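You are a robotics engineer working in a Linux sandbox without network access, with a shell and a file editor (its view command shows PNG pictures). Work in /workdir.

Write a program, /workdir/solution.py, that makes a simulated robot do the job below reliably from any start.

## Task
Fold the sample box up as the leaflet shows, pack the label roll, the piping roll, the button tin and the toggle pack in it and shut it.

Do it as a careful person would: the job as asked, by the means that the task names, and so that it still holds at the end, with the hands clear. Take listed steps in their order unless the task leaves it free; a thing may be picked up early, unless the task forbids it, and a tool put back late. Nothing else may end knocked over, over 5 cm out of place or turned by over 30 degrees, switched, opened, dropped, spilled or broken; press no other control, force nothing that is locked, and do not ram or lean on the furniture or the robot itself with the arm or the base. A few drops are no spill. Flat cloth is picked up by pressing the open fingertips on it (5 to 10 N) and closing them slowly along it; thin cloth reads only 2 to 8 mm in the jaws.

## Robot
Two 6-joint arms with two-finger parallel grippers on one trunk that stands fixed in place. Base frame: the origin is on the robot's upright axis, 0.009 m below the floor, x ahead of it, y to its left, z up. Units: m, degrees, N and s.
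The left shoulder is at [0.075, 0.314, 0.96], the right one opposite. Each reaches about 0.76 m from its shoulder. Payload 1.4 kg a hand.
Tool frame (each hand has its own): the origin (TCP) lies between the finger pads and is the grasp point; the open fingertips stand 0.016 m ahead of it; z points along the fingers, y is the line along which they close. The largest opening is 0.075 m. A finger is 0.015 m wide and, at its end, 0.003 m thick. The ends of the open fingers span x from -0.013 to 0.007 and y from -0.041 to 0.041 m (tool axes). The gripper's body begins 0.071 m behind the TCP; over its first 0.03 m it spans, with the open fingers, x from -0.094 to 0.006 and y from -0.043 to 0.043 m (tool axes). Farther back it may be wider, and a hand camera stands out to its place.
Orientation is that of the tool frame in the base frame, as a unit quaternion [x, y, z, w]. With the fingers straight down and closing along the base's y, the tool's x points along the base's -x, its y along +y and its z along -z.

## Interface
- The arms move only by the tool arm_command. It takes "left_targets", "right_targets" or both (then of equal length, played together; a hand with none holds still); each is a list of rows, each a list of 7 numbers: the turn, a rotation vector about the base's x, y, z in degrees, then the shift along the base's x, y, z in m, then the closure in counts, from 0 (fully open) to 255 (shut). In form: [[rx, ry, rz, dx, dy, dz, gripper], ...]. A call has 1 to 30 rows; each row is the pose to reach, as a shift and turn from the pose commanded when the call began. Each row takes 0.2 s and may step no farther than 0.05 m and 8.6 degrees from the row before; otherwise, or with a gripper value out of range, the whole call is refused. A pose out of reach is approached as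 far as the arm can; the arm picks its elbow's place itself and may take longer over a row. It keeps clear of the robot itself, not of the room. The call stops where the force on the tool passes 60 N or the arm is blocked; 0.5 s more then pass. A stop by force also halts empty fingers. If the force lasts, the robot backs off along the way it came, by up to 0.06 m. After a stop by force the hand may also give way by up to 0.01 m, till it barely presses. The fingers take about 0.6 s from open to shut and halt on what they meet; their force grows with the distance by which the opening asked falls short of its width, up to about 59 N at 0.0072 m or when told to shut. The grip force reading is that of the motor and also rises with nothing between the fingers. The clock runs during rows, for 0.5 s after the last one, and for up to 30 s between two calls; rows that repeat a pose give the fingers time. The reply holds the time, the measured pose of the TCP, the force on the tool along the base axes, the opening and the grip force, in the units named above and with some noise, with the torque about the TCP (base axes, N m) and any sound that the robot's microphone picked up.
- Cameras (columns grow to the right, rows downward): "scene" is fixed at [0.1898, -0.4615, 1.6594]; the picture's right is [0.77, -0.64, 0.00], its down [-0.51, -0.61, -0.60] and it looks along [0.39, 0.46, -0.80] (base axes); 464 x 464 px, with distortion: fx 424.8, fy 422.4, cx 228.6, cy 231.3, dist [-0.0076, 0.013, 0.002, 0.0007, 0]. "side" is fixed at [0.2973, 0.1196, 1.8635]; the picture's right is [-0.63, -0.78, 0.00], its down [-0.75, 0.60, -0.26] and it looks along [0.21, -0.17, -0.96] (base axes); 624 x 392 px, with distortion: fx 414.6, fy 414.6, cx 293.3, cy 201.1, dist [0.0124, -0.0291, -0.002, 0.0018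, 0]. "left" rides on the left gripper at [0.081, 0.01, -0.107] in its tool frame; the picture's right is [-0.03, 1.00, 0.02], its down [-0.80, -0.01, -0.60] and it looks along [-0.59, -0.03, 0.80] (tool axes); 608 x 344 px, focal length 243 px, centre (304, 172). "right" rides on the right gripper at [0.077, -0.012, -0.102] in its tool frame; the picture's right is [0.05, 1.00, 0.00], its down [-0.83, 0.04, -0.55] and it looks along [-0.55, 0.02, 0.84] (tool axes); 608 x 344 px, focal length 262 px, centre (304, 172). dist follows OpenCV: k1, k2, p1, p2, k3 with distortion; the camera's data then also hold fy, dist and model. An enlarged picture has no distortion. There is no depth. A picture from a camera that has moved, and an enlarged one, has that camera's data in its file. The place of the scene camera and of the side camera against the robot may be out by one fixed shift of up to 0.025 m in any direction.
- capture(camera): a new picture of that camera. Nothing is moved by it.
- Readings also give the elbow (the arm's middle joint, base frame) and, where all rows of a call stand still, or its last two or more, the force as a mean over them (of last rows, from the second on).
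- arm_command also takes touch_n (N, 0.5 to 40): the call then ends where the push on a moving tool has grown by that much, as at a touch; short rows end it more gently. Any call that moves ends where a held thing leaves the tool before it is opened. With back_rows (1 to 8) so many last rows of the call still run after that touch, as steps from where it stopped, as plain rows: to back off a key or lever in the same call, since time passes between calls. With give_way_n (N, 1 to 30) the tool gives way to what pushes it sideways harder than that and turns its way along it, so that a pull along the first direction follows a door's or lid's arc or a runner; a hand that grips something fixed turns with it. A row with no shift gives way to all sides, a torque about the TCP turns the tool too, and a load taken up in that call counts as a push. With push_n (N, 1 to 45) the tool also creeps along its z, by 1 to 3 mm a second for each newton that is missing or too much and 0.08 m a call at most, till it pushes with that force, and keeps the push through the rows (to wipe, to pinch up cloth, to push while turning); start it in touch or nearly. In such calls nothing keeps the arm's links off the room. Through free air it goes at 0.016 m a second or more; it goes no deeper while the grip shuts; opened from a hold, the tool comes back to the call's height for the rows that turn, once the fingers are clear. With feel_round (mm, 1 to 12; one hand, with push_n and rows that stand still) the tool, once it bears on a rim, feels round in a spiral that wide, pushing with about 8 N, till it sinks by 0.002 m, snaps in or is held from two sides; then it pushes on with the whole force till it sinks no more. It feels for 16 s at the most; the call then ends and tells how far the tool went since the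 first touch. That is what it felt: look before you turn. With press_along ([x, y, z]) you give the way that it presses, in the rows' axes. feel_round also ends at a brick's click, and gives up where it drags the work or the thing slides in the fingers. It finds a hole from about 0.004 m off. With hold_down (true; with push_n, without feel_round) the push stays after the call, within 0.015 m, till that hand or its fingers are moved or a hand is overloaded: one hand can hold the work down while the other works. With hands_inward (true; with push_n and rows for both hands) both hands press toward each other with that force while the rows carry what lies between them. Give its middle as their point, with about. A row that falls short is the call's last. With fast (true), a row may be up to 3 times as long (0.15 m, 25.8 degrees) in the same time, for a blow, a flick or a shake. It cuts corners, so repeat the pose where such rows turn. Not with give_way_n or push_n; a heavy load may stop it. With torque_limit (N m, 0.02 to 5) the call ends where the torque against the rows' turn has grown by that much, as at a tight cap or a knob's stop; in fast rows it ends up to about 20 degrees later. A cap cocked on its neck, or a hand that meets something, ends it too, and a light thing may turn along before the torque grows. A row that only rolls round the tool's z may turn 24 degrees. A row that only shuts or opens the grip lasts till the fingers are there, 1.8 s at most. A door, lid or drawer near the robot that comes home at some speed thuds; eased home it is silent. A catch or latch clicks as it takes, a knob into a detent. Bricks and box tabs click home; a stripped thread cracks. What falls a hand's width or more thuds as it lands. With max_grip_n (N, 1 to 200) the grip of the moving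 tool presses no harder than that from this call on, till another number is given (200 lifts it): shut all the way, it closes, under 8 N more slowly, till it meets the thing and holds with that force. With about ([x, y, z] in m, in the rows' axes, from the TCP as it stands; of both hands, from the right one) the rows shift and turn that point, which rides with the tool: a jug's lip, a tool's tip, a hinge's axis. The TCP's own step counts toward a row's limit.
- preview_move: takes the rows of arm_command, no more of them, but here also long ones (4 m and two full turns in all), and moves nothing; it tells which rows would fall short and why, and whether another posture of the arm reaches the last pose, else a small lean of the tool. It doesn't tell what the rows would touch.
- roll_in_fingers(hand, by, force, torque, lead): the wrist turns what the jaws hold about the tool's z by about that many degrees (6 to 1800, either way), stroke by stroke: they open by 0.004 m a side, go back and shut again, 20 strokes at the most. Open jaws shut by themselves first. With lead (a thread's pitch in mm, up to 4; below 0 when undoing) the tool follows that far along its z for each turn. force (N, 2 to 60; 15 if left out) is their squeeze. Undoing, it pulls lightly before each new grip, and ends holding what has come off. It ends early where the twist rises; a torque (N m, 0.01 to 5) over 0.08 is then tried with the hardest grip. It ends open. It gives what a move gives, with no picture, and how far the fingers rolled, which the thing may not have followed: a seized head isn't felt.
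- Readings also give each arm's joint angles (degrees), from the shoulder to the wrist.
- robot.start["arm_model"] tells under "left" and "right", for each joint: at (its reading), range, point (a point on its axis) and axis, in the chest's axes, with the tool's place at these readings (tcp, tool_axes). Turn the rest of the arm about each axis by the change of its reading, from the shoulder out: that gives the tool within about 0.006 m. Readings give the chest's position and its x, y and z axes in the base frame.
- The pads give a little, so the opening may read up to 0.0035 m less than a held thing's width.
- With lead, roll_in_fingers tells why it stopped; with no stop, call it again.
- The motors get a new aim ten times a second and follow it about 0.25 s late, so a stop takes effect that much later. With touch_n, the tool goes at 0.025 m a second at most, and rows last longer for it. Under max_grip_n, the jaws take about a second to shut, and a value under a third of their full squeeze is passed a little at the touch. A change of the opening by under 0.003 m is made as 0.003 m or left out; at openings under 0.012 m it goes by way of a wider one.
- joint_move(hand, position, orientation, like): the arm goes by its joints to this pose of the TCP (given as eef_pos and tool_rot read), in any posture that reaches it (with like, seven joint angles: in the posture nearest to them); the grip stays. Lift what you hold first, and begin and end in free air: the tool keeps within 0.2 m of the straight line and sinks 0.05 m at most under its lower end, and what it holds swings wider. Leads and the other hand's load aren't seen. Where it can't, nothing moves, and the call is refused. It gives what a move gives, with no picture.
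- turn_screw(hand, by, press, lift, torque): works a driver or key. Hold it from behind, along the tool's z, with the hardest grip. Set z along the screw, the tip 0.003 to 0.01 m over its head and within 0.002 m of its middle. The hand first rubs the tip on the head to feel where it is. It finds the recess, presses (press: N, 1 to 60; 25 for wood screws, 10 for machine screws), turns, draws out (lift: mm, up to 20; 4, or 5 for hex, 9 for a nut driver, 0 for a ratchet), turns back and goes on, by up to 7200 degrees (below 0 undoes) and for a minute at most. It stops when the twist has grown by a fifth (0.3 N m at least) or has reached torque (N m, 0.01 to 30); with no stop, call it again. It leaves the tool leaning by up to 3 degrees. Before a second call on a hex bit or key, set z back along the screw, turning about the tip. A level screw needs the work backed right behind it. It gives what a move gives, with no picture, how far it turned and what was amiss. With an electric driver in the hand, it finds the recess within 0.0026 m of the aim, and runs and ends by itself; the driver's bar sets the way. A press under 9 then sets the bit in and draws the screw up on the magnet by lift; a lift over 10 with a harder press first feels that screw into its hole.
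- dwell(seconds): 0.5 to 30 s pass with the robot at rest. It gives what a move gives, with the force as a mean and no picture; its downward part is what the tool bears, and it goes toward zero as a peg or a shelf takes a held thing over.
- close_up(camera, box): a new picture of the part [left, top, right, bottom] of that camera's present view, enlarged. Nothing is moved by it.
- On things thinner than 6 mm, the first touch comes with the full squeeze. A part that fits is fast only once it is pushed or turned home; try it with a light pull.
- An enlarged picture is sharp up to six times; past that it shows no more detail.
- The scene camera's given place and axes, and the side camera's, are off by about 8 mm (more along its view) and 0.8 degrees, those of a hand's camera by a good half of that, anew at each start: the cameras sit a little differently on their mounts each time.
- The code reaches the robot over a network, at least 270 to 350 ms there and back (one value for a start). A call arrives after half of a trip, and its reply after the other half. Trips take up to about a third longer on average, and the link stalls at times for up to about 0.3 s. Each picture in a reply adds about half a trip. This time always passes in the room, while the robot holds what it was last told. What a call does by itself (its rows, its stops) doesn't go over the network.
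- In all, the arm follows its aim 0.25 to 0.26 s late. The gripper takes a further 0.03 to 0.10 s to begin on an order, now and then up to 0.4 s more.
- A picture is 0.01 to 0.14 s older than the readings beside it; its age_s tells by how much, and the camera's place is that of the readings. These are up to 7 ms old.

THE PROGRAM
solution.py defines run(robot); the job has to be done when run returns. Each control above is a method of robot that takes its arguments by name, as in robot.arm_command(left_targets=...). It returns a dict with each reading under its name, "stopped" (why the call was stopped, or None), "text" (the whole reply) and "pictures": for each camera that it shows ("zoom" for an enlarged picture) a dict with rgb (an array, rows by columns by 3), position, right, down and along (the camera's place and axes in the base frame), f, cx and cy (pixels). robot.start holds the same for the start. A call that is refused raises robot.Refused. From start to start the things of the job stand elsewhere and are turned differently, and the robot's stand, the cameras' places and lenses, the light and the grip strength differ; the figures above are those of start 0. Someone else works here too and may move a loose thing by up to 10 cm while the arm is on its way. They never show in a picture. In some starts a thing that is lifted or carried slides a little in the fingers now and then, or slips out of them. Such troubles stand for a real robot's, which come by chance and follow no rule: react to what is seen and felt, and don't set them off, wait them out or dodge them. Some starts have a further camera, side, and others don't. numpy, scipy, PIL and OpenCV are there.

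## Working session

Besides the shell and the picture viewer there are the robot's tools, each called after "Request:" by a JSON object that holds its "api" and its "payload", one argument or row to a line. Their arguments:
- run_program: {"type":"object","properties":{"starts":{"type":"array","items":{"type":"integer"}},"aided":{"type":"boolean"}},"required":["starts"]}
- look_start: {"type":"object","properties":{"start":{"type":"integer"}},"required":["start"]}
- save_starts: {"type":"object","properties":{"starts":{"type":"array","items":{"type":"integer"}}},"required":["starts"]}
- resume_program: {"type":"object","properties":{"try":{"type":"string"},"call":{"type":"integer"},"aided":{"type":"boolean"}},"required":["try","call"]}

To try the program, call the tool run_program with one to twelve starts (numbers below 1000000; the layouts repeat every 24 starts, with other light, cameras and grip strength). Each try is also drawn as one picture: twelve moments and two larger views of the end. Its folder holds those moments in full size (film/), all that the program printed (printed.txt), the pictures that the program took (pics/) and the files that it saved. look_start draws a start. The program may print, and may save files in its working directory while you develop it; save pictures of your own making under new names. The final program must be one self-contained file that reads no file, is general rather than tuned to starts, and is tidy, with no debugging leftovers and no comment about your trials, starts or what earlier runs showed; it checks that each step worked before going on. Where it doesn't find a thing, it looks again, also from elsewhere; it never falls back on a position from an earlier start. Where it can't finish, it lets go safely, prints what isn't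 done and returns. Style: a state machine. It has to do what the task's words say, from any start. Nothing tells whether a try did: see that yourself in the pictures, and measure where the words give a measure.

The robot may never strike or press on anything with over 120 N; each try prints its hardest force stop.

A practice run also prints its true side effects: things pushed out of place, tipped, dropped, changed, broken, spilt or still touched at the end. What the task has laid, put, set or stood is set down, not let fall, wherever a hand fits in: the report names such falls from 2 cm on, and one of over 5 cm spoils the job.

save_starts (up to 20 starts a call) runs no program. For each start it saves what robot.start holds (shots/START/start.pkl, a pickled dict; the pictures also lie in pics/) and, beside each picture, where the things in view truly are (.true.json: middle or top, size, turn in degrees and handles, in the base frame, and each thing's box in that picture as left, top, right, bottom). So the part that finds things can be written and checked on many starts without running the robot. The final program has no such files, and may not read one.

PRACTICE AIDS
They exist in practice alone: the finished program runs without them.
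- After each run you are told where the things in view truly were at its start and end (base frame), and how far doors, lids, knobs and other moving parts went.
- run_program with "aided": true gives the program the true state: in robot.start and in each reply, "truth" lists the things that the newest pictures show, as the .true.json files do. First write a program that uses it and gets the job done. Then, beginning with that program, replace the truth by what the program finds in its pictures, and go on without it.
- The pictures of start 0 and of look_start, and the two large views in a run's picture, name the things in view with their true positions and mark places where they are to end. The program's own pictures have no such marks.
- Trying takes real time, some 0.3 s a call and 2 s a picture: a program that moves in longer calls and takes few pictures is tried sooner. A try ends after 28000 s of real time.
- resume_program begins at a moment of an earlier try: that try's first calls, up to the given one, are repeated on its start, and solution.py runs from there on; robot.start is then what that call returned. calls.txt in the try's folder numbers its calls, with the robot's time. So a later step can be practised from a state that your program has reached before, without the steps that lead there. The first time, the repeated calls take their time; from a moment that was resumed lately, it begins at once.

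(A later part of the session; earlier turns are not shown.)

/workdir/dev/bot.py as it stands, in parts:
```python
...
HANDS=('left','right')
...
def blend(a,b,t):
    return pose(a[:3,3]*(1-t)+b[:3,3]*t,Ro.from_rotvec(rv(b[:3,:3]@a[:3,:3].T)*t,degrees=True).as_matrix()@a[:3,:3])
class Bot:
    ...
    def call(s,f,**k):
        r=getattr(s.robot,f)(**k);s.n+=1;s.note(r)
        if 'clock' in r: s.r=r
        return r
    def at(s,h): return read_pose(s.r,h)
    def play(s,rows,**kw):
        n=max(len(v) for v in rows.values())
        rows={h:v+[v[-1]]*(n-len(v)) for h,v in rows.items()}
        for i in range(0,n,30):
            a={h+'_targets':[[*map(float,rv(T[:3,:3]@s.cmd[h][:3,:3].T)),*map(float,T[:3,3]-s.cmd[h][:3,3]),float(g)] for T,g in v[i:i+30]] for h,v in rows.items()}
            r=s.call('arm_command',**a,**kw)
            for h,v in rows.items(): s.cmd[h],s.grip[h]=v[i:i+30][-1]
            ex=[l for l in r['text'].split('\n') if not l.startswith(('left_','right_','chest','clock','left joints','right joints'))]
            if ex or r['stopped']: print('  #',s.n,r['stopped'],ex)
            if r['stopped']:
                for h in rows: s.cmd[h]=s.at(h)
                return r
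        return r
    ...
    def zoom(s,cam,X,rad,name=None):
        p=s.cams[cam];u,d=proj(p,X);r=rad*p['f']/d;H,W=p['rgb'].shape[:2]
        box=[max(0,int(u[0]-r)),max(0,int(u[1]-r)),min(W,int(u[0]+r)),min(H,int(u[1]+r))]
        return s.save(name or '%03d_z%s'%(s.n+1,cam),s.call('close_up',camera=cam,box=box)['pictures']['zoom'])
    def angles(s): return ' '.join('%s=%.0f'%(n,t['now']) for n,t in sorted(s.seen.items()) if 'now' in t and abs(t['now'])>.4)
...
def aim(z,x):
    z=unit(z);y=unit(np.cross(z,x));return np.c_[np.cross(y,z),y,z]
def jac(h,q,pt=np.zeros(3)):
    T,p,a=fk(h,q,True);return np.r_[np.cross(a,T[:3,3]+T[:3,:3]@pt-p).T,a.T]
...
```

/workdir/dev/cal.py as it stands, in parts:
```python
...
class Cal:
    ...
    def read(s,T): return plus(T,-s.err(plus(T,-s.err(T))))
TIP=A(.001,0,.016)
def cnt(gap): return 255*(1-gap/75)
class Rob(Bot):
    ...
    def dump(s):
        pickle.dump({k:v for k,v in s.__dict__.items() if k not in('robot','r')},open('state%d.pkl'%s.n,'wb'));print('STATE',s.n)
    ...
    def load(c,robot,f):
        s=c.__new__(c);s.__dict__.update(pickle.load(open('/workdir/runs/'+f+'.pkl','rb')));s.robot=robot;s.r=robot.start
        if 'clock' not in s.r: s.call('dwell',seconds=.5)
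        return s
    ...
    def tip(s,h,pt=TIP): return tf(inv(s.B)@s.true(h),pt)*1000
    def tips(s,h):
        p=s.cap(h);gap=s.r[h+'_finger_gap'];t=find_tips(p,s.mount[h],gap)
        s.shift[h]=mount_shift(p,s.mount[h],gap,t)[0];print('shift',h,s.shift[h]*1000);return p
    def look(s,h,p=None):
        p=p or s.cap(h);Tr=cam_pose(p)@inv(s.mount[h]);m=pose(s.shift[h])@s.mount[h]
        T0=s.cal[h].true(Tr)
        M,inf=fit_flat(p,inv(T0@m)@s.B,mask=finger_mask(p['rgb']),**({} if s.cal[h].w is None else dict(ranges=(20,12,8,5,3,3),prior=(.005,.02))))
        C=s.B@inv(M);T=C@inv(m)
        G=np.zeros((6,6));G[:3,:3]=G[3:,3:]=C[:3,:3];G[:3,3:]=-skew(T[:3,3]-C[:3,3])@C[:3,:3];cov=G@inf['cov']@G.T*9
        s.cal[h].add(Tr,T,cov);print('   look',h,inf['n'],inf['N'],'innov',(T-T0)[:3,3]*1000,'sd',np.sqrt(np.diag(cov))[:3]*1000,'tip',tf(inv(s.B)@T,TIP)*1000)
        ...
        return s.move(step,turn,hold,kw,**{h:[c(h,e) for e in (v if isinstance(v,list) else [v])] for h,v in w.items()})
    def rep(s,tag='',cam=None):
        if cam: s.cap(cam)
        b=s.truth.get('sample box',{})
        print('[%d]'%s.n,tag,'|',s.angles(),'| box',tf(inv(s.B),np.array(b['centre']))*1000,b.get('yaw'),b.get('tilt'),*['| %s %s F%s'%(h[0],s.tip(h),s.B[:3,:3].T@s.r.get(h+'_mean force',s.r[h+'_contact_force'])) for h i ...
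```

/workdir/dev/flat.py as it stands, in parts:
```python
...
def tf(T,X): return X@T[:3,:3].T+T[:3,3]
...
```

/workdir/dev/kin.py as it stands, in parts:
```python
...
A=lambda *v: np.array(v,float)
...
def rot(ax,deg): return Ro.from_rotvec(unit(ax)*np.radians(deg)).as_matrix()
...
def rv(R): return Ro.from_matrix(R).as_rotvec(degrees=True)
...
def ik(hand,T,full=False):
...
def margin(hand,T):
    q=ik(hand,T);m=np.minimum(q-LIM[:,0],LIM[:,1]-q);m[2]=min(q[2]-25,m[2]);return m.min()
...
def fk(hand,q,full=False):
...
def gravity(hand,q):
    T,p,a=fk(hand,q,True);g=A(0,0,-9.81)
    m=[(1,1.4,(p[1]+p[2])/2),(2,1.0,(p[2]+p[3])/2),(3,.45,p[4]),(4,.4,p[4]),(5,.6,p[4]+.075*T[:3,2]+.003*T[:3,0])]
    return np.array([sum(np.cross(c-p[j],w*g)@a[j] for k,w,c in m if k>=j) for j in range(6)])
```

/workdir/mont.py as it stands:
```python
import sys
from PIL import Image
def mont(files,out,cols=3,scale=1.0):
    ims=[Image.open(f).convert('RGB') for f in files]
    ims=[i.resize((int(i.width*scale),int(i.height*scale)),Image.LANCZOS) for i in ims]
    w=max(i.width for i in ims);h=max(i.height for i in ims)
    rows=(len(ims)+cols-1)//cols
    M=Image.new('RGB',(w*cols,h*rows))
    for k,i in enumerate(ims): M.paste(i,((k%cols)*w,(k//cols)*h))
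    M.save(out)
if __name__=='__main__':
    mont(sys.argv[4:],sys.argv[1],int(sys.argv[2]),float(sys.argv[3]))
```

```bash
cd /workdir
python3 - <<'EOF'
s=open('dev/cal.py').read()
a=s.index("    def go(");b=s.index("    def rep(")
s=s[:a]+'''    def q(s,h): return ik(h,s.at(h))
    def ff(s,h,W,sg):
        q=ik(h,W.T);g=np.abs(gravity(h,q));band=A(.3,.3+.11*g[1],.62,.5+.4*g[3],.55,.5)
        return fk(h,q+sg*band+A(0,-.17,-.13,0,0,0)+np.degrees(jac(h,q,W.pt)[:3].T@W.F/KP)),cnt(W.gap)
    def W(s,xyz,R,gap=None,F=(0,0,0),pt=TIP): return Way(s.P(xyz,R,pt),gap,s.B[:3,:3]@np.asarray(F,float),pt)
    def go(s,step=.025,turn=5,hold=1,kw={},**w):
        if not hasattr(s,'des'): s.des={h:Way(s.at(h),75,np.zeros(3),TIP) for h in HANDS};s.sg={h:np.zeros(6) for h in HANDS}
        w={h:(v if isinstance(v,list) else [v]) for h,v in w.items()};path={h:[s.des[h]] for h in w}
        for k in range(max(len(v) for v in w.values())):
            cur={h:path[h][-1] for h in w};nx={}
            for h,v in w.items():
                e=v[min(k,len(v)-1)];nx[h]=Way(s.cal[h].read(e.T),cur[h].gap if e.gap is None else e.gap,e.F,e.pt)
            n=max(int(np.ceil(max(np.linalg.norm(nx[h].T[:3,3]-cur[h].T[:3,3])/step,np.linalg.norm(rv(nx[h].T[:3,:3]@cur[h].T[:3,:3].T))/turn,np.linalg.norm(nx[h].F-cur[h].F)/2.5,1e-6))) for h in w)
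            for h in w:
                a,b=cur[h],nx[h];path[h]+=[Way(blend(a.T,b.T,t),a.gap+(b.gap-a.gap)*t,a.F+(b.F-a.F)*t,b.pt) for t in np.arange(1,n+1)/n]
        rows={}
        for h,P in path.items():
            Q=np.array([ik(h,e.T) for e in P]);Q[0]=s.q(h);rows[h]=[];mm=[margin(h,e.T) for e in P]
            if min(mm)<0: print('  !reach',h,int(np.argmin(mm)),len(mm),Q[int(np.argmin(mm))]);raise SystemExit
            ref=Q[0].copy();sg=np.zeros(6)
            for i in range(1,len(P)):
                d=Q[i]-ref;mv=abs(d)>.1;sg[mv]=np.sign(d[mv]);ref[mv]=Q[i][mv];rows[h].append(s.ff(h,P[i],sg))
            s.des[h]=P[-1];s.sg[h]=sg
        out={h:[] for h in w};cur={h:(s.cmd[h],s.grip[h]) for h in w}
        for i in range(len(P)-1):
            n=max(int(np.ceil(max(np.linalg.norm((rows[h][i][0]-cur[h][0])[:3,3])/.049,np.linalg.norm(rv(rows[h][i][0][:3,:3]@cur[h][0][:3,:3].T))/7.5,1e-6))) for h in w)
            for h in w: out[h]+=[(blend(cur[h][0],rows[h][i][0],t),rows[h][i][1]) for t in np.arange(1,n+1)/n];cur[h]=rows[h][i]
        return s.play({h:v+[v[-1]]*hold for h,v in out.items()},**kw)
    def force(s,h):
        "force the tip exerts, box frame"
        q=s.q(h);g=np.abs(gravity(h,q));band=A(.3,.3+.11*g[1],.62,.5+.4*g[3],.55,.5)
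        lag=ik(h,s.cmd[h])-q-A(0,-.17,-.13,0,0,0)-s.sg[h]*band;w=1/(band*KP)
        return s.B[:3,:3].T@np.linalg.lstsq(jac(h,q,s.des[h].pt)[:3].T*w[:,None],np.radians(lag)*KP*w,rcond=None)[0]
'''+s[b:].replace("s.tip(h),s.B[:3,:3].T@s.r.get(h+'_mean force',s.r[h+'_contact_force'])","s.tip(h,s.des[h].pt),s.force(h)")
s=s.replace("def cnt(","from collections import namedtuple\nWay=namedtuple('Way','T gap F pt')\nKP=A(80,80,80,10,10,10)\ndef cnt(")
open('dev/cal.py','w').write(s)
s=open('dev/bot.py').read()
s=s.replace("'right joints'))]","'right joints','stops so far','stopped'))]").replace("r['stopped'],ex)","str(r['stopped'])[:90],ex)")
open('dev/bot.py','w').write(s)
EOF
cat > solution.py <<'EOF'
import sys;sys.path.insert(0,'/workdir/dev')
from cal import *
def run(robot):
    sys.stdout=open('log.txt','w',1)
    b=Rob(robot)
    RL=rot([0,1,0],-20)@aim([0,0,-1],[0,-1,0]); RR=rot([0,1,0],30)@aim([0,0,-1],[0,-1,0])
    b.go(step=.04,hold=2,left=b.W([-120,0,70],RL),right=b.W([80,0,70],RR))
    for h in HANDS: b.look(h,b.tips(h))
    G=0;F=A(.001,G/2000,.016)
    b.go(hold=2,left=b.W([-142,0,15],RL,G,pt=F),right=b.W([60,0,15],RR,0));b.rep()
    for h in HANDS: b.look(h)
    b.go(step=.005,right=[b.W([60,0,1],RR),b.W([60,0,0],RR,F=(0,0,-15))],left=b.W([-142,0,-1.5],RL,F=(0,0,-1.5),pt=F));b.rep('down')
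    for x,f in ((-137,2),(-134,4),(-134,6)):
        b.go(step=.003,hold=2,left=b.W([x,0,-1.5],RL,F=(f,0,-1.5),pt=F));b.rep(x)
    b.look('left')
    b.dump()
    def arc(a,r,fr,ft):
        c,s=np.cos(np.radians(a)),np.sin(np.radians(a))
        return b.W([-86.5-r*c-2,0,r*s],RL,F=(fr*c+ft*s,0,-fr*s+ft*c),pt=F)
    for a in (3,10,20,30,45,60):
        b.go(step=.003,hold=2,left=arc(a,47,4,.5));b.rep(a,'left')
    b.go(step=.004,hold=2,left=arc(60,47,0,0));b.rep('rel','left')
    b.go(step=.008,hold=2,left=arc(30,70,0,0));b.rep('rel','left')
    b.call('dwell',seconds=10);b.rep('10s','left');b.dump()
EOF
```

```text
(no output)
```

Request:
{"api": "run_program", "payload": {
  "starts": [2],
  "aided": true
}}

```text
start 2: the program ran to its end; ended at 47 s after 29 calls; force stops 0; side effects: trim box is still touched; picture: runs/009_start2/film.png
truly, at the start (base frame, m): sample box middle [0.395, -0.072, 0.741], turned -75.0 degrees; label roll middle [0.477, 0.178, 0.75]; sample box inside top [0.397, -0.071, 0.742], turned -75.0 degrees; piping roll middle [0.305, 0.258, 0.75]; button tin middle [0.242, -0.261, 0.749], turned 76.0 degrees; toggle pack middle [0.202, -0.356, 0.749], turned -4.0 degrees; sample box right front ear middle [0.33, -0.203, 0.741], turned to -0.0 degrees (shut 90.0, open 0.0); sample box right side middle [0.424, -0.178, 0.741], turned to 0.0 degrees (shut 90.0, open 0.0); sample box wall top middle [0.277, -0.103, 0.741], turned to -0.0 degrees (shut 90.0, open 0.0); sample box inner wall middle [0.252, -0.11, 0.741], turned to 0.0 degrees (shut 90.0, open 0.0); sample box front wall middle [0.303, -0.096, 0.741], turned to -0.0 degrees (shut 90.0, open 0.0); sample box left front ear middle [0.273,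 0.01, 0.741], turned to -0.0 degrees (shut 90.0, open 0.0); sample box left side middle [0.367, 0.035, 0.741], turned to 0.0 degrees (shut 90.0, open 0.0); sample box right back ear middle [0.515, -0.153, 0.741], turned to 0.0 degrees (shut 90.0, open 0.0); sample box left back ear middle [0.459, 0.059, 0.741], turned to 0.0 degrees (shut 90.0, open 0.0); sample box back wall middle [0.487, -0.047, 0.741], turned to -0.0 degrees (shut 90.0, open 0.0)
truly, at the end (base frame, m): sample box middle [0.396, -0.072, 0.741], turned -75.0 degrees; label roll middle [0.477, 0.178, 0.75]; sample box inside top [0.397, -0.071, 0.742], turned -75.0 degrees; piping roll middle [0.305, 0.258, 0.75]; button tin middle [0.242, -0.261, 0.749], turned 76.0 degrees; toggle pack middle [0.202, -0.356, 0.749], turned -4.0 degrees; sample box right side middle [0.424, -0.178, 0.741], turned to 0.0 degrees (shut 90.0, open 0.0); sample box left side middle [0.367, 0.035, 0.742], turned to 1.2 degrees (shut 90.0, open 0.0); sample box right back ear middle [0.515, -0.153, 0.741], turned to 0.0 degrees (shut 90.0, open 0.0); sample box right front ear middle [0.33, -0.203, 0.741], turned to 0.0 degrees (shut 90.0, open 0.0); sample box left back ear middle [0.459, 0.059, 0.742], turned to 0.0 degrees (shut 90.0, open 0.0); sample box left front ear middle [0.273, 0.01, 0.742], turned to 0.0 degrees (shut 90.0, open 0.0); sample box back wall middle [0.488, -0.047, 0.741], turned to 0.0 degrees (shut 90.0, open 0.0); sample box front wall middle [0.303, -0.096, 0.741], turned to 0.0 degrees (shut 90.0, open 0.0); sample box wall top middle [0.277, -0.103, 0.741], turned to -0.0 degrees (shut 90.0, open 0.0); sample box inner wall middle [0.252, -0.11, 0.741], turned to -0.0 degrees (shut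 90.0, open 0.0)
truly, parts that move: sample box right front ear turns from 90 (shut) to 0 (open) degrees: -0 at the start, -0 to -0 on the way, 0 at the end; sample box right side turns from 90 (shut) to 0 (open) degrees: 0 at the start, 0 to 0 on the way, 0 at the end; sample box wall top turns from 90 (shut) to 0 (open) degrees: -0 at the start, -0 to -0 on the way, -0 at the end; sample box inner wall turns from 90 (shut) to 0 (open) degrees: 0 at the start, 0 to 0 on the way, -0 at the end; sample box front wall turns from 90 (shut) to 0 (open) degrees: -0 at the start, -0 to -0 on the way, 0 at the end; sample box left front ear turns from 90 (shut) to 0 (open) degrees: -0 at the start, -0 to -0 on the way, 0 at the end; sample box left side turns from 90 (shut) to 0 (open) degrees: 0 at the start, 0 to 2.7 on the way, 1.2 at the end; sample box right back ear turns from 90 (shut) to 0 (open) degrees: 0 at the start, 0 to 0 on the way, 0 at the end
```

```bash
cd /workdir && cat $(./last)/log.txt
```

```text
shift left [-0.3 -3.8  4. ]
   look left 239 251 innov [ 4.7  8.2 -6.3] sd [1.1 0.4 1.2] tip [-129.6    6.6   61.2]
shift right [ 2.8 -1.2 -6.1]
   look right 159 172 innov [-0.3 -1.2  2.8] sd [1.7 0.3 1.5] tip [81.6 -0.5 70. ]
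[4]  |  | box [ 0.3 -0.4  0. ] -75.0 0 | l [-143.    -0.2   14.4] F[0.  0.1 0.9] | r [60.7 -1.1 13.2] F[-0.2  0.2 -0.1]
   look left 148 148 innov [ 1.3 -1.4  1.5] sd [1.  1.5 4.2] tip [-141.3    0.5   15.7]
   look right 232 232 innov [ 1.6 -2.8 -0.9] sd [0.2 0.1 0.6] tip [63.7 -0.1 12. ]
[7] down |  | box [ 0.3 -0.4  0. ] -75.0 0 | l [-145.1   -2.1   -1.9] F[ 0.6  0.1 -2. ] | r [62.8 -0.4  0.2] F[ -0.6   0.1 -15.1]
[8] -137 |  | box [ 0.3 -0.4  0. ] -75.0 0 | l [-142.9   -3.5   -1.1] F[ 4.5  0.2 -4.6] | r [62.9 -0.2  0.2] F[ -0.6   0.1 -15.2]
[9] -134 |  | box [ 0.3 -0.4  0. ] -75.0 0 | l [-142.    -3.6   -1.1] F[ 6.7 -0.1 -5.1] | r [62.9 -0.2  0.2] F[ -0.6   0.1 -15.2]
[10] -134 |  | box [0.6 0.5 0. ] -75.0 0 | l [-131.9    0.2   -0.6] F[ 5.4  0.2 -0.6] | r [63.  -0.3  0.2] F[ -0.7   0.  -15.3]
   look left 132 132 innov [1.1 3.  0.1] sd [0.7 1.2 3.2] tip [-134.3    2.    -0.7]
STATE 11
[13] 3 | left side=3 | box [0.6 0.5 0. ] -75.0 0 | l [-133.1    2.1    2.8] F[ 3.9 -0.1  0. ] | r [63.  -0.3  0.2] F[ -0.7   0.  -15.3]
[15] 10 | left side=1 | box [0.6 0.5 0. ] -75.0 0 | l [-119.5    9.3   16.2] F[ 2.  -0.4 -0.4] | r [63.  -0.3  0.2] F[ -0.7   0.  -15.3]
[17] 20 | left side=1 | box [0.6 0.5 0. ] -75.0 0 | l [-115.2    7.6   22.6] F[-0.2 -0.3  1.4] | r [63.  -0.3  0.2] F[ -0.7   0.  -15.3]
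[19] 30 | left side=1 | box [0.6 0.5 0. ] -75.0 0 | l [-114.6    5.9   26.7] F[ 0.1 -0.3  0.2] | r [62.9 -0.3  0.2] F[ -0.6   0.1 -15.3]
[21] 45 | left side=1 | box [0.6 0.5 0. ] -75.0 0 | l [-111.9    1.2   33. ] F[ 0.1  0.2 -0.2] | r [62.9 -0.3  0.2] F[ -0.7   0.  -15.5]
[23] 60 | left side=1 | box [0.6 0.5 0. ] -75.0 0 | l [-107.9    0.9   39.2] F[ 1.   0.1 -1.6] | r [62.9 -0.3  0.2] F[ -0.7   0.  -15.5]
[25] rel | left side=1 | box [0.6 0.5 0. ] -75.0 0 | l [-116.1   -3.7   39.3] F[ 0.5  0.3 -0.2] | r [62.9 -0.3  0.2] F[ -0.7   0.  -15.5]
[27] rel | left side=1 | box [0.6 0.5 0. ] -75.0 0 | l [-148.8    1.3   34.2] F[-0.3 -0.1  0.9] | r [62.9 -0.3  0.2] F[ -0.7   0.  -15.5]
[29] 10s | left side=1 | box [0.6 0.5 0. ] -75.0 0 | l [-148.7    1.4   34.6] F[-0.2 -0.1  0.8] | r [62.8 -0.2  0.2] F[ -0.7   0.  -15.4]
STATE 29
```

```bash
cd /workdir && sed -i 's/G=0;/G=30;/; s/rot(\[0,1,0\],-20)/rot([0,1,0],-22)/; s/for a in (3,10,20,30,45,60)/for a in (2,4,8,15,30,45,60)/' solution.py
```

```text
(no output)
```

Request:
{"api": "run_program", "payload": {
  "starts": [2],
  "aided": true
}}

```text
start 2: the program ran to its end; ended at 50 s after 31 calls; force stops 0; side effects: trim box is still touched; picture: runs/010_start2/film.png
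truly, at the start (base frame, m): sample box middle [0.395, -0.072, 0.741], turned -75.0 degrees; label roll middle [0.477, 0.178, 0.75]; sample box inside top [0.397, -0.071, 0.742], turned -75.0 degrees; piping roll middle [0.305, 0.258, 0.75]; button tin middle [0.242, -0.261, 0.749], turned 76.0 degrees; toggle pack middle [0.202, -0.356, 0.749], turned -4.0 degrees; sample box right front ear middle [0.33, -0.203, 0.741], turned to -0.0 degrees (shut 90.0, open 0.0); sample box right side middle [0.424, -0.178, 0.741], turned to 0.0 degrees (shut 90.0, open 0.0); sample box wall top middle [0.277, -0.103, 0.741], turned to -0.0 degrees (shut 90.0, open 0.0); sample box inner wall middle [0.252, -0.11, 0.741], turned to 0.0 degrees (shut 90.0, open 0.0); sample box front wall middle [0.303, -0.096, 0.741], turned to -0.0 degrees (shut 90.0, open 0.0); sample box left front ear middle [0.273, 0.01, 0.741], turned to -0.0 degrees (shut 90.0, open 0.0); sample box left side middle [0.367, 0.035, 0.741], turned to 0.0 degrees (shut 90.0, open 0.0); sample box right back ear middle [0.515, -0.153, 0.741], turned to 0.0 degrees (shut 90.0, open 0.0); sample box left back ear middle [0.459, 0.059, 0.741], turned to 0.0 degrees (shut 90.0, open 0.0); sample box back wall middle [0.487, -0.047, 0.741], turned to -0.0 degrees (shut 90.0, open 0.0)
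truly, at the end (base frame, m): sample box middle [0.395, -0.071, 0.741], turned -75.0 degrees; label roll middle [0.477, 0.178, 0.75]; sample box inside top [0.397, -0.071, 0.742], turned -75.0 degrees; piping roll middle [0.305, 0.258, 0.75]; button tin middle [0.242, -0.261, 0.749], turned 76.0 degrees; toggle pack middle [0.202, -0.356, 0.749], turned -4.0 degrees; sample box right side middle [0.424, -0.178, 0.741], turned to 0.0 degrees (shut 90.0, open 0.0); sample box left side middle [0.367, 0.035, 0.741], turned to 0.3 degrees (shut 90.0, open 0.0); sample box right back ear middle [0.515, -0.153, 0.741], turned to 0.0 degrees (shut 90.0, open 0.0); sample box right front ear middle [0.33, -0.203, 0.741], turned to -0.0 degrees (shut 90.0, open 0.0); sample box left back ear middle [0.459, 0.059, 0.741], turned to 0.0 degrees (shut 90.0, open 0.0); sample box left front ear middle [0.273, 0.01, 0.741], turned to 0.0 degrees (shut 90.0, open 0.0); sample box front wall middle [0.303, -0.096, 0.741], turned to -0.0 degrees (shut 90.0, open 0.0); sample box back wall middle [0.487, -0.047, 0.741], turned to 0.0 degrees (shut 90.0, open 0.0); sample box wall top middle [0.277, -0.103, 0.741], turned to -0.0 degrees (shut 90.0, open 0.0); sample box inner wall middle [0.252, -0.11, 0.741], turned to -0.0 degrees (shut 90.0, open 0.0)
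truly, parts that move: sample box right front ear turns from 90 (shut) to 0 (open) degrees: -0 at the start, -0 to -0 on the way, -0 at the end; sample box right side turns from 90 (shut) to 0 (open) degrees: 0 at the start, 0 to 0 on the way, 0 at the end; sample box wall top turns from 90 (shut) to 0 (open) degrees: -0 at the start, -0 to -0 on the way, -0 at the end; sample box inner wall turns from 90 (shut) to 0 (open) degrees: 0 at the start, 0 to 0 on the way, -0 at the end; sample box front wall turns from 90 (shut) to 0 (open) degrees: -0 at the start, -0 to -0 on the way, -0 at the end; sample box left front ear turns from 90 (shut) to 0 (open) degrees: -0 at the start, -0 to -0 on the way, 0 at the end; sample box left side turns from 90 (shut) to 0 (open) degrees: 0 at the start, 0 to 3.1 on the way, 0.3 at the end; sample box right back ear turns from 90 (shut) to 0 (open) degrees: 0 at the start, 0 to 0 on the way, 0 at the end
```

```bash
cd /workdir && tail -n +7 $(./last)/log.txt | cut -c1-130
```

```text
   look right 233 233 innov [ 2.3 -2.6 -1.6] sd [0.2 0.1 0.5] tip [63.1  0.7 11.6]
[7] down |  | box [ 0.3 -0.4  0. ] -75.0 0 | l [-144.4   -1.7   -0.6] F[ 0.8  0.2 -2.3] | r [63.2 -1.5  0.2] F[ -0.8   0.2 -15.5]
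[8] -137 |  | box [ 0.3 -0.4  0. ] -75.0 0 | l [-142.    -3.5    0.1] F[ 3.3  0.2 -2.9] | r [63.3 -1.5  0.2] F[ -0.8   0.2 -15.6]
[9] -134 |  | box [ 0.3 -0.4  0. ] -75.0 0 | l [-131.     0.9    0.4] F[ 3.4  0.1 -0.9] | r [63.3 -1.5  0.1] F[ -0.8   0.2 -15.6]
[10] -134 |  | box [ 0.3 -0.4  0. ] -75.0 0 | l [-131.     0.9    0.4] F[ 5.6  0.1 -1.3] | r [63.3 -1.5  0.1] F[ -0.8   0.2 -15.6]
   look left 143 155 innov [0.8 2.6 0.9] sd [1.8 0.3 1. ] tip [-119.5    2.4    6.9]
STATE 11
[13] 2 |  | box [ 0.3 -0.4  0. ] -75.0 0 | l [-132.1    2.2    2.4] F[ 3.8 -0.   0.1] | r [63.3 -1.5  0.2] F[ -1.    0.2 -16.1]
[15] 4 | left side=1 | box [ 0.3 -0.4  0. ] -75.0 0 | l [-132.1    2.     3.3] F[ 3.3 -0.1  0.8] | r [63.3 -1.5  0.2] F[ -1.    0.
[17] 8 | left side=3 | box [ 0.3 -0.4  0. ] -75.0 0 | l [-132.2    2.4    5.2] F[ 3.5 -0.2  0.2] | r [63.3 -1.5  0.2] F[ -1.    0.
[19] 15 |  | box [ 0.3 -0.4  0. ] -75.0 0 | l [-117.4    5.6   19.5] F[0.4 0.1 1.8] | r [63.2 -1.6  0.2] F[ -1.    0.2 -16. ]
[21] 30 |  | box [ 0.3 -0.4  0. ] -75.0 0 | l [-113.3    4.3   27.2] F[0.1 0.1 0.2] | r [63.2 -1.6  0.2] F[ -1.    0.2 -16. ]
[23] 45 |  | box [-0.6 -0.2  0. ] -75.0 0 | l [-111.8    1.6   33.1] F[ 0.7  0.  -1.7] | r [63.2 -1.6  0.2] F[ -1.    0.2 -16. ]
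[25] 60 |  | box [-0.6 -0.2  0. ] -75.0 0 | l [-108.     0.4   37.9] F[-0.  -0.  -0.3] | r [63.2 -1.6  0.2] F[ -1.    0.2 -16. ]
[27] rel |  | box [-0.6 -0.2  0. ] -75.0 0 | l [-112.6   -0.3   40.6] F[ 0.5  0.  -0.8] | r [63.1 -1.6  0.2] F[ -0.9   0.2 -15.9]
[29] rel |  | box [-0.6 -0.2  0. ] -75.0 0 | l [-148.7    1.6   34.4] F[ 0.1 -0.1  0.3] | r [63.1 -1.6  0.2] F[ -0.9   0.2 -15.9]
[31] 10s |  | box [-0.6 -0.2  0. ] -75.0 0 | l [-148.3    1.7   34.3] F[-0.4 -0.2  0.7] | r [63.1 -1.6  0.2] F[ -0.9   0.2 -15.9]
STATE 31
```

```bash
cd /workdir && cat > solution.py <<'EOF'
import sys;sys.path.insert(0,'/workdir/dev')
from cal import *
def run(robot):
    sys.stdout=open('log.txt','w',1)
    b=Rob.load(robot,'010_start2/state11')
    RL=rot([0,1,0],-22)@aim([0,0,-1],[0,-1,0])
    G=30;F=A(.001,G/2000,.016)
    def arc(a,r,fr,ft):
        c,s=np.cos(np.radians(a)),np.sin(np.radians(a))
        return b.W([-86.5-r*c,0,r*s],RL,F=(fr*c+ft*s,0,-fr*s+ft*c),pt=F)
    b.zoom('scene',tf(b.B,A(-.134,0,0.01)),.05,'z0')
    b.go(step=.006,hold=2,left=[arc(0,47,8,-1)]+[arc(a,47,f,.5) for a,f in ((8,8),(16,7),(24,5),(32,3))]);b.rep('up','left')
    b.zoom('scene',tf(b.B,A(-.134,0,0.01)),.05,'z1')
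    b.dump()
EOF
```

```text
(no output)
```

Request:
{"api": "resume_program", "payload": {
  "try": "010_start2",
  "call": 11,
  "aided": true
}}

```text
start 2: the program ran to its end; ended at 21 s after 4 calls; force stops 0; side effects: trim box is still touched; picture: runs/011_start2/film.png
truly, at the start (base frame, m): sample box middle [0.395, -0.072, 0.741], turned -75.0 degrees; label roll middle [0.477, 0.178, 0.75]; sample box inside top [0.397, -0.071, 0.742], turned -75.0 degrees; piping roll middle [0.305, 0.258, 0.75]; button tin middle [0.242, -0.261, 0.749], turned 76.0 degrees; toggle pack middle [0.202, -0.356, 0.749], turned -4.0 degrees; sample box right front ear middle [0.33, -0.203, 0.741], turned to -0.0 degrees (shut 90.0, open 0.0); sample box right side middle [0.424, -0.178, 0.741], turned to 0.0 degrees (shut 90.0, open 0.0); sample box wall top middle [0.277, -0.103, 0.741], turned to -0.0 degrees (shut 90.0, open 0.0); sample box inner wall middle [0.252, -0.11, 0.741], turned to 0.0 degrees (shut 90.0, open 0.0); sample box front wall middle [0.303, -0.096, 0.741], turned to -0.0 degrees (shut 90.0, open 0.0); sample box left front ear middle [0.273, 0.01, 0.741], turned to -0.0 degrees (shut 90.0, open 0.0); sample box left side middle [0.367, 0.035, 0.741], turned to 0.0 degrees (shut 90.0, open 0.0); sample box right back ear middle [0.515, -0.153, 0.741], turned to 0.0 degrees (shut 90.0, open 0.0); sample box left back ear middle [0.459, 0.059, 0.741], turned to 0.0 degrees (shut 90.0, open 0.0); sample box back wall middle [0.487, -0.047, 0.741], turned to -0.0 degrees (shut 90.0, open 0.0)
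truly, at the end (base frame, m): sample box middle [0.395, -0.072, 0.741], turned -75.0 degrees; label roll middle [0.477, 0.178, 0.75]; sample box inside top [0.397, -0.071, 0.742], turned -75.0 degrees; piping roll middle [0.305, 0.258, 0.75]; button tin middle [0.242, -0.261, 0.749], turned 76.0 degrees; toggle pack middle [0.202, -0.356, 0.749], turned -4.0 degrees; sample box right side middle [0.424, -0.178, 0.741], turned to 0.0 degrees (shut 90.0, open 0.0); sample box left side middle [0.367, 0.035, 0.741], turned to -0.0 degrees (shut 90.0, open 0.0); sample box left back ear middle [0.459, 0.059, 0.741], turned to 0.0 degrees (shut 90.0, open 0.0); sample box right back ear middle [0.515, -0.153, 0.741], turned to 0.0 degrees (shut 90.0, open 0.0); sample box right front ear middle [0.33, -0.203, 0.741], turned to -0.0 degrees (shut 90.0, open 0.0); sample box left front ear middle [0.273, 0.01, 0.741], turned to 0.0 degrees (shut 90.0, open 0.0); sample box front wall middle [0.303, -0.096, 0.741], turned to -0.0 degrees (shut 90.0, open 0.0); sample box back wall middle [0.487, -0.047, 0.741], turned to 0.0 degrees (shut 90.0, open 0.0); sample box wall top middle [0.277, -0.103, 0.741], turned to -0.0 degrees (shut 90.0, open 0.0); sample box inner wall middle [0.252, -0.11, 0.741], turned to -0.0 degrees (shut 90.0, open 0.0)
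truly, parts that move: sample box right front ear turns from 90 (shut) to 0 (open) degrees: -0 at the start, -0 to -0 on the way, -0 at the end; sample box right side turns from 90 (shut) to 0 (open) degrees: 0 at the start, 0 to 0 on the way, 0 at the end; sample box wall top turns from 90 (shut) to 0 (open) degrees: -0 at the start, -0 to -0 on the way, -0 at the end; sample box inner wall turns from 90 (shut) to 0 (open) degrees: 0 at the start, 0 to 0 on the way, -0 at the end; sample box front wall turns from 90 (shut) to 0 (open) degrees: -0 at the start, -0 to -0 on the way, -0 at the end; sample box left front ear turns from 90 (shut) to 0 (open) degrees: -0 at the start, -0 to -0 on the way, 0 at the end; sample box left side turns from 90 (shut) to 0 (open) degrees: 0 at the start, 0 to 0 on the way, -0 at the end; sample box right back ear turns from 90 (shut) to 0 (open) degrees: 0 at the start, 0 to 0 on the way, 0 at the end
```

```bash
cd /workdir && L=$(./last); cat $L/log.txt | cut -c1-130; ls $L; python3 mont.py v/a.png 3 1 $L/z0.png $L/z1.png runs/010_start2/017_left.png
```

```text
[14] up |  | box [ 0.3 -0.4  0. ] -75.0 0 | l [-114.2    6.8   28.5] F[-0.1 -0.3  1.5] | r [63.  -1.5  0.2] F[ -0.9   0.2 -16. ]
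STATE 15
014_left.pkl
014_left.png
calls.txt
film
film.png
log.txt
pics
printed.txt
solution.py
state15.pkl
z0.pkl
z0.png
z1.pkl
z1.png
```

View /workdir/v/a.png

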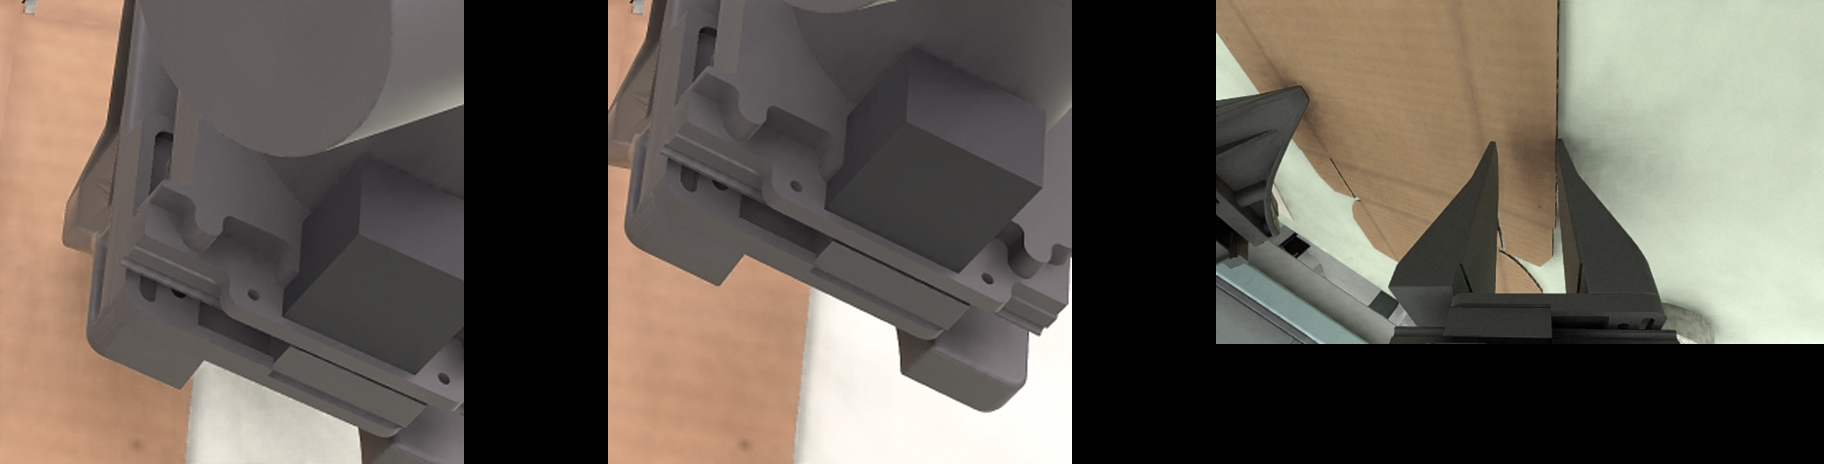

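```bash
cd /workdir
cat > solution.py <<'EOF'
import sys;sys.path.insert(0,'/workdir/dev')
from cal import *
def run(robot):
    sys.stdout=open('log.txt','w',1)
    b=Rob.load(robot,'010_start2/state11')
    RL=rot([0,1,0],-22)@aim([0,0,-1],[0,-1,0]);G=30;F=A(.001,G/2000,.016)
    b.go(left=[b.W([-136,0,0],RL,pt=F),b.W([-142,0,12],RL,pt=F)])
    def arc(a,r,fr,ft):
        c,s=np.cos(np.radians(a)),np.sin(np.radians(a))
        return b.W([-86.5-r*c,0,r*s-1],RL,F=(fr*c+ft*s,0,-fr*s+ft*c),pt=F)
    def st(): return '%5.1f %s%s'%(b.truth['left side']['now'],b.tip('left',F)[[0,2]],b.force('left')[[0,2]])
    for mode,lean,f in (('f',8,3),('f',8,7),('c',0,3),('c',0,7),('c',8,3),('c',8,7),('c',-10,5),('f',45,3),('f',55,6),('e',0,3),('e',0,7),('e',-8,5)):
        G=30 if mode=='f' else 0
        F=A(.001,G/2000,.016) if mode=='f' else A(.001,-.002,.016) if mode=='c' else A(.006,0,.016)
        RL=rot([0,1,0],-lean)@aim([0,0,-1],[0,-1,0] if mode!='e' else [.6,-1,0])
        if margin('left',b.P([-120,0,10],RL,F))<0: print('skip',mode,lean,ik('left',b.P([-120,0,10],RL,F)));continue
        b.go(left=b.W([-141,0,10],RL,G,pt=F))
        b.go(step=.004,left=[b.W([-141,0,-1.5],RL,F=(0,0,-1.5),pt=F),b.W([-134,0,-1.5],RL,F=(6,0,-1.5),pt=F),b.W([-134,0,-1.5],RL,F=(f,0,-3),pt=F)]);o=[st()]
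        for a in ((0,4),(10,),(20,)):
            b.go(step=.003,left=[arc(k,47,f,.5) for k in a]);o.append(st())
        b.go(step=.01,left=[arc(20,47,0,0),arc(10,62,0,0)]);o.append('%.1f'%b.truth['left side']['now'])
        print(b.n,mode,lean,f,*o,sep=' |')
        if b.truth['left side']['now']>1:
            b.go(left=[b.W([-150,0,45],RL,pt=F),b.W([-112,0,45],RL,pt=F),b.W([-120,0,0],RL,F=(0,0,-5),pt=F)],hold=3);b.go(left=b.W([-120,0,15],RL,pt=F));print('flattened',b.truth['left side']['now'])
EOF
```

```text
(no output)
```

Request:
{"api": "resume_program", "payload": {
  "try": "010_start2",
  "call": 11,
  "aided": true
}}

```text
start 2: the program ran to its end; ended at 153 s after 73 calls; force stops 0; side effects: trim box is still touched; picture: runs/012_start2/film.png
truly, at the start (base frame, m): sample box middle [0.395, -0.072, 0.741], turned -75.0 degrees; label roll middle [0.477, 0.178, 0.75]; sample box inside top [0.397, -0.071, 0.742], turned -75.0 degrees; piping roll middle [0.305, 0.258, 0.75]; button tin middle [0.242, -0.261, 0.749], turned 76.0 degrees; toggle pack middle [0.202, -0.356, 0.749], turned -4.0 degrees; sample box right front ear middle [0.33, -0.203, 0.741], turned to -0.0 degrees (shut 90.0, open 0.0); sample box right side middle [0.424, -0.178, 0.741], turned to 0.0 degrees (shut 90.0, open 0.0); sample box wall top middle [0.277, -0.103, 0.741], turned to -0.0 degrees (shut 90.0, open 0.0); sample box inner wall middle [0.252, -0.11, 0.741], turned to 0.0 degrees (shut 90.0, open 0.0); sample box front wall middle [0.303, -0.096, 0.741], turned to -0.0 degrees (shut 90.0, open 0.0); sample box left front ear middle [0.273, 0.01, 0.741], turned to -0.0 degrees (shut 90.0, open 0.0); sample box left side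 middle [0.367, 0.035, 0.741], turned to 0.0 degrees (shut 90.0, open 0.0); sample box right back ear middle [0.515, -0.153, 0.741], turned to 0.0 degrees (shut 90.0, open 0.0); sample box left back ear middle [0.459, 0.059, 0.741], turned to 0.0 degrees (shut 90.0, open 0.0); sample box back wall middle [0.487, -0.047, 0.741], turned to -0.0 degrees (shut 90.0, open 0.0)
truly, at the end (base frame, m): sample box middle [0.396, -0.072, 0.741], turned -75.0 degrees; label roll middle [0.477, 0.178, 0.75]; sample box inside top [0.398, -0.072, 0.742], turned -75.0 degrees; piping roll middle [0.305, 0.258, 0.75]; button tin middle [0.242, -0.261, 0.749], turned 76.0 degrees; toggle pack middle [0.202, -0.356, 0.749], turned -4.0 degrees; sample box right side middle [0.424, -0.179, 0.741], turned to 0.0 degrees (shut 90.0, open 0.0); sample box left side middle [0.368, 0.034, 0.741], turned to 0.5 degrees (shut 90.0, open 0.0); sample box left back ear middle [0.459, 0.058, 0.741], turned to 0.0 degrees (shut 90.0, open 0.0); sample box right back ear middle [0.516, -0.154, 0.741], turned to 0.0 degrees (shut 90.0, open 0.0); sample box right front ear middle [0.33, -0.204, 0.741], turned to 0.0 degrees (shut 90.0, open 0.0); sample box left front ear middle [0.274, 0.009, 0.741], turned to 0.0 degrees (shut 90.0, open 0.0); sample box front wall middle [0.304, -0.097, 0.741], turned to 0.0 degrees (shut 90.0, open 0.0); sample box back wall middle [0.488, -0.048, 0.741], turned to 0.0 degrees (shut 90.0, open 0.0); sample box wall top middle [0.278, -0.104, 0.741], turned to -0.0 degrees (shut 90.0, open 0.0); sample box inner wall middle [0.252, -0.11, 0.741], turned to -0.0 degrees (shut 90.0, open 0.0)
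truly, parts that move: sample box right front ear turns from 90 (shut) to 0 (open) degrees: -0 at the start, -0 to -0 on the way, 0 at the end; sample box right side turns from 90 (shut) to 0 (open) degrees: 0 at the start, 0 to 0 on the way, 0 at the end; sample box wall top turns from 90 (shut) to 0 (open) degrees: -0 at the start, -0 to -0 on the way, -0 at the end; sample box inner wall turns from 90 (shut) to 0 (open) degrees: 0 at the start, 0 to 0 on the way, -0 at the end; sample box front wall turns from 90 (shut) to 0 (open) degrees: -0 at the start, -0 to -0 on the way, 0 at the end; sample box left front ear turns from 90 (shut) to 0 (open) degrees: -0 at the start, -0 to -0 on the way, 0 at the end; sample box left side turns from 90 (shut) to 0 (open) degrees: 0 at the start, 0 to 10.3 on the way, 0.5 at the end; sample box right back ear turns from 90 (shut) to 0 (open) degrees: 0 at the start, 0 to 0 on the way, 0 at the end
```

```bash
cd /workdir && L=$(./last); cat $L/log.txt
```

```text
18 |f |8 |3 | -0.0 [-132.4   -1.5][ 2.9 -3.1] |  0.4 [-131.9    1.5][ 2.8 -0. ] |  3.5 [-131.4    4.4][2.5 0.5] |  8.6 [-131.1    8.8][2.1 2.7] |0.4
24 |f |8 |7 |  0.3 [-130.9   -1.3][ 6.5 -2.1] |  0.3 [-130.6    1.3][6.5 0.5] |  0.7 [-130.3    1.8][5.9 1.2] |  6.0 [-129.9    6.2][5.2 1.4] |0.6
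30 |c |0 |3 |  0.4 [-133.1   -2.3][ 2.9 -2.7] |  0.4 [-132.4    0. ][2.8 0.6] |  5.8 [-131.9    4.9][ 3.1 -0.6] |  0.3 [-116.1   16.7][ 1.4 -1.8] |0.3
36 |c |0 |7 |  0.1 [-131.7   -2.1][ 6.5 -1.9] |  0.5 [-131.     0.7][6.5 1.2] |  2.4 [-131.     2.6][6.  1.7] |  8.0 [-130.1    7. ][5.7 0.6] |0.5
42 |c |8 |3 |  0.1 [-132.4   -1.3][ 3.3 -4.7] |  0.1 [-131.8    1.4][ 3.  -0.8] |  3.5 [-131.7    4.4][ 2.6 -0. ] |  0.7 [-116.1   19.7][0.8 1.4] |0.7
48 |c |8 |7 |  0.3 [-131.1   -0.8][ 6.7 -3.7] |  1.5 [-130.4    2.8][ 7.1 -1.8] |  3.1 [-129.9    4.2][ 6.3 -0.8] |  7.0 [-129.9    7.7][5.2 1.3] |0.5
54 |c |-10 |5 |  0.4 [-132.8   -3.4][ 4.7 -1.7] |  1.1 [-132.3   -0.2][4.7 1.3] |  3.6 [-131.9    2.2][4.4 2.3] | 10.3 [-131.1    7.6][4.5 1.7] |-0.0
60 |f |45 |3 |  0.0 [-134.     0.1][ 3.5 -3.3] |  0.0 [-133.2    2.9][ 3.7 -0.5] |  0.1 [-128.3   10.6][0.6 1.2] |  0.1 [-123.3   20. ][0.5 0. ] |0.1
66 |f |55 |6 |  0.0 [-133.9    0.3][ 7.  -3.7] |  0.1 [-133.3    3.1][ 6.5 -0.5] |  2.2 [-133.2    4.9][ 5.9 -0.3] |  0.6 [-126.2   16. ][0.6 1.8] |0.6
72 |e |0 |3 |  0.1 [-133.5   -2. ][ 3.1 -3.3] |  1.7 [-132.5    2.2][3.  0.1] |  5.2 [-132.2    5.2][2.8 0.2] |  0.4 [-114.4   20.6][ 0.9 -0.4] |0.4
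78 |e |0 |7 |  0.1 [-132.4   -1.3][ 6.9 -3. ] |  0.2 [-131.6    1.2][6.6 0.5] |  2.7 [-131.4    3.4][6.2 0.6] |  6.9 [-130.9    6.9][5.6 0. ] |0.6
84 |e |-8 |5 |  0.5 [-133.4   -2.1][ 4.9 -3.3] |  1.9 [-132.7    1.7][ 4.9 -0.4] |  2.6 [-132.6    2.3][4.4 0.8] |  7.4 [-131.9    6.3][4.2 1.1] |0.5
```

```bash
cd /workdir
cat > solution.py <<'EOF'
import sys;sys.path.insert(0,'/workdir/dev')
from cal import *
def run(robot):
    sys.stdout=open('log.txt','w',1)
    b=Rob.load(robot,'010_start2/state11')
    RL=rot([0,1,0],-22)@aim([0,0,-1],[0,-1,0]);G=30;F=A(.001,G/2000,.016)
    b.go(left=[b.W([-136,0,0],RL,pt=F),b.W([-142,0,12],RL,pt=F)])
    RR=rot([0,1,0],45)@aim([0,0,-1],[0,-1,0])
    b.go(right=[b.W([60,0,10],RR),b.W([10,0,10],RR)]);b.go(step=.005,right=[b.W([10,0,1],RR),b.W([10,0,0],RR,F=(0,0,-18))])
    def arc(a,r,fr,ft,o=0):
        c,s=np.cos(np.radians(a)),np.sin(np.radians(a))
        return b.W([-86.5-r*c-o*s,0,r*s-o*c],RL,F=(fr*c+ft*s,0,-fr*s+ft*c),pt=F)
    def st(t): print(b.n,t,'%5.1f %s%s'%(b.truth['left side']['now'],b.tip('left',F)[[0,2]],b.force('left')[[0,2]]),b.truth['sample box']['tilt'],b.angles())
    G=0;F=A(.001,-.002,.016);RL=aim([0,0,-1],[0,-1,0])
    b.go(left=b.W([-141,0,10],RL,G,pt=F))
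    b.go(step=.004,left=[b.W([-141,0,-1.5],RL,F=(0,0,-1.5),pt=F),b.W([-134,0,-1.5],RL,F=(6,0,-1.5),pt=F),b.W([-134,0,-1.5],RL,F=(7,0,-3),pt=F)])
    for a,fr in ((5,7),(15,7),(25,7),(35,6),(45,5),(60,4)):
        b.go(step=.003,left=arc(a,46,fr,2,1));st(a)
    b.dump()
    RL=rot([0,1,0],-30)@aim([0,0,-1],[0,-1,0])
    b.go(step=.003,left=arc(65,38,1,2,1.5));st('lean')
    last=60
    for top,dw in((60,0),(90,0),(90,10),(115,0),(140,0),(165,0),(165,10)):
        for a in range(top-15*((top-last)//15),top+1,15):
            b.go(step=.005,left=arc(a,38,0,2,2));st(a)
        if dw: b.call('dwell',seconds=dw);st('held')
        b.go(step=.008,left=[arc(a,38,0,0,2) for a in list(range(top,25,-15))+[20]]);st('released')
        b.call('dwell',seconds=8);st('8s later');last=int(max(30,b.truth['left side']['now']))
    b.dump()
EOF
```

```text
(no output)
```

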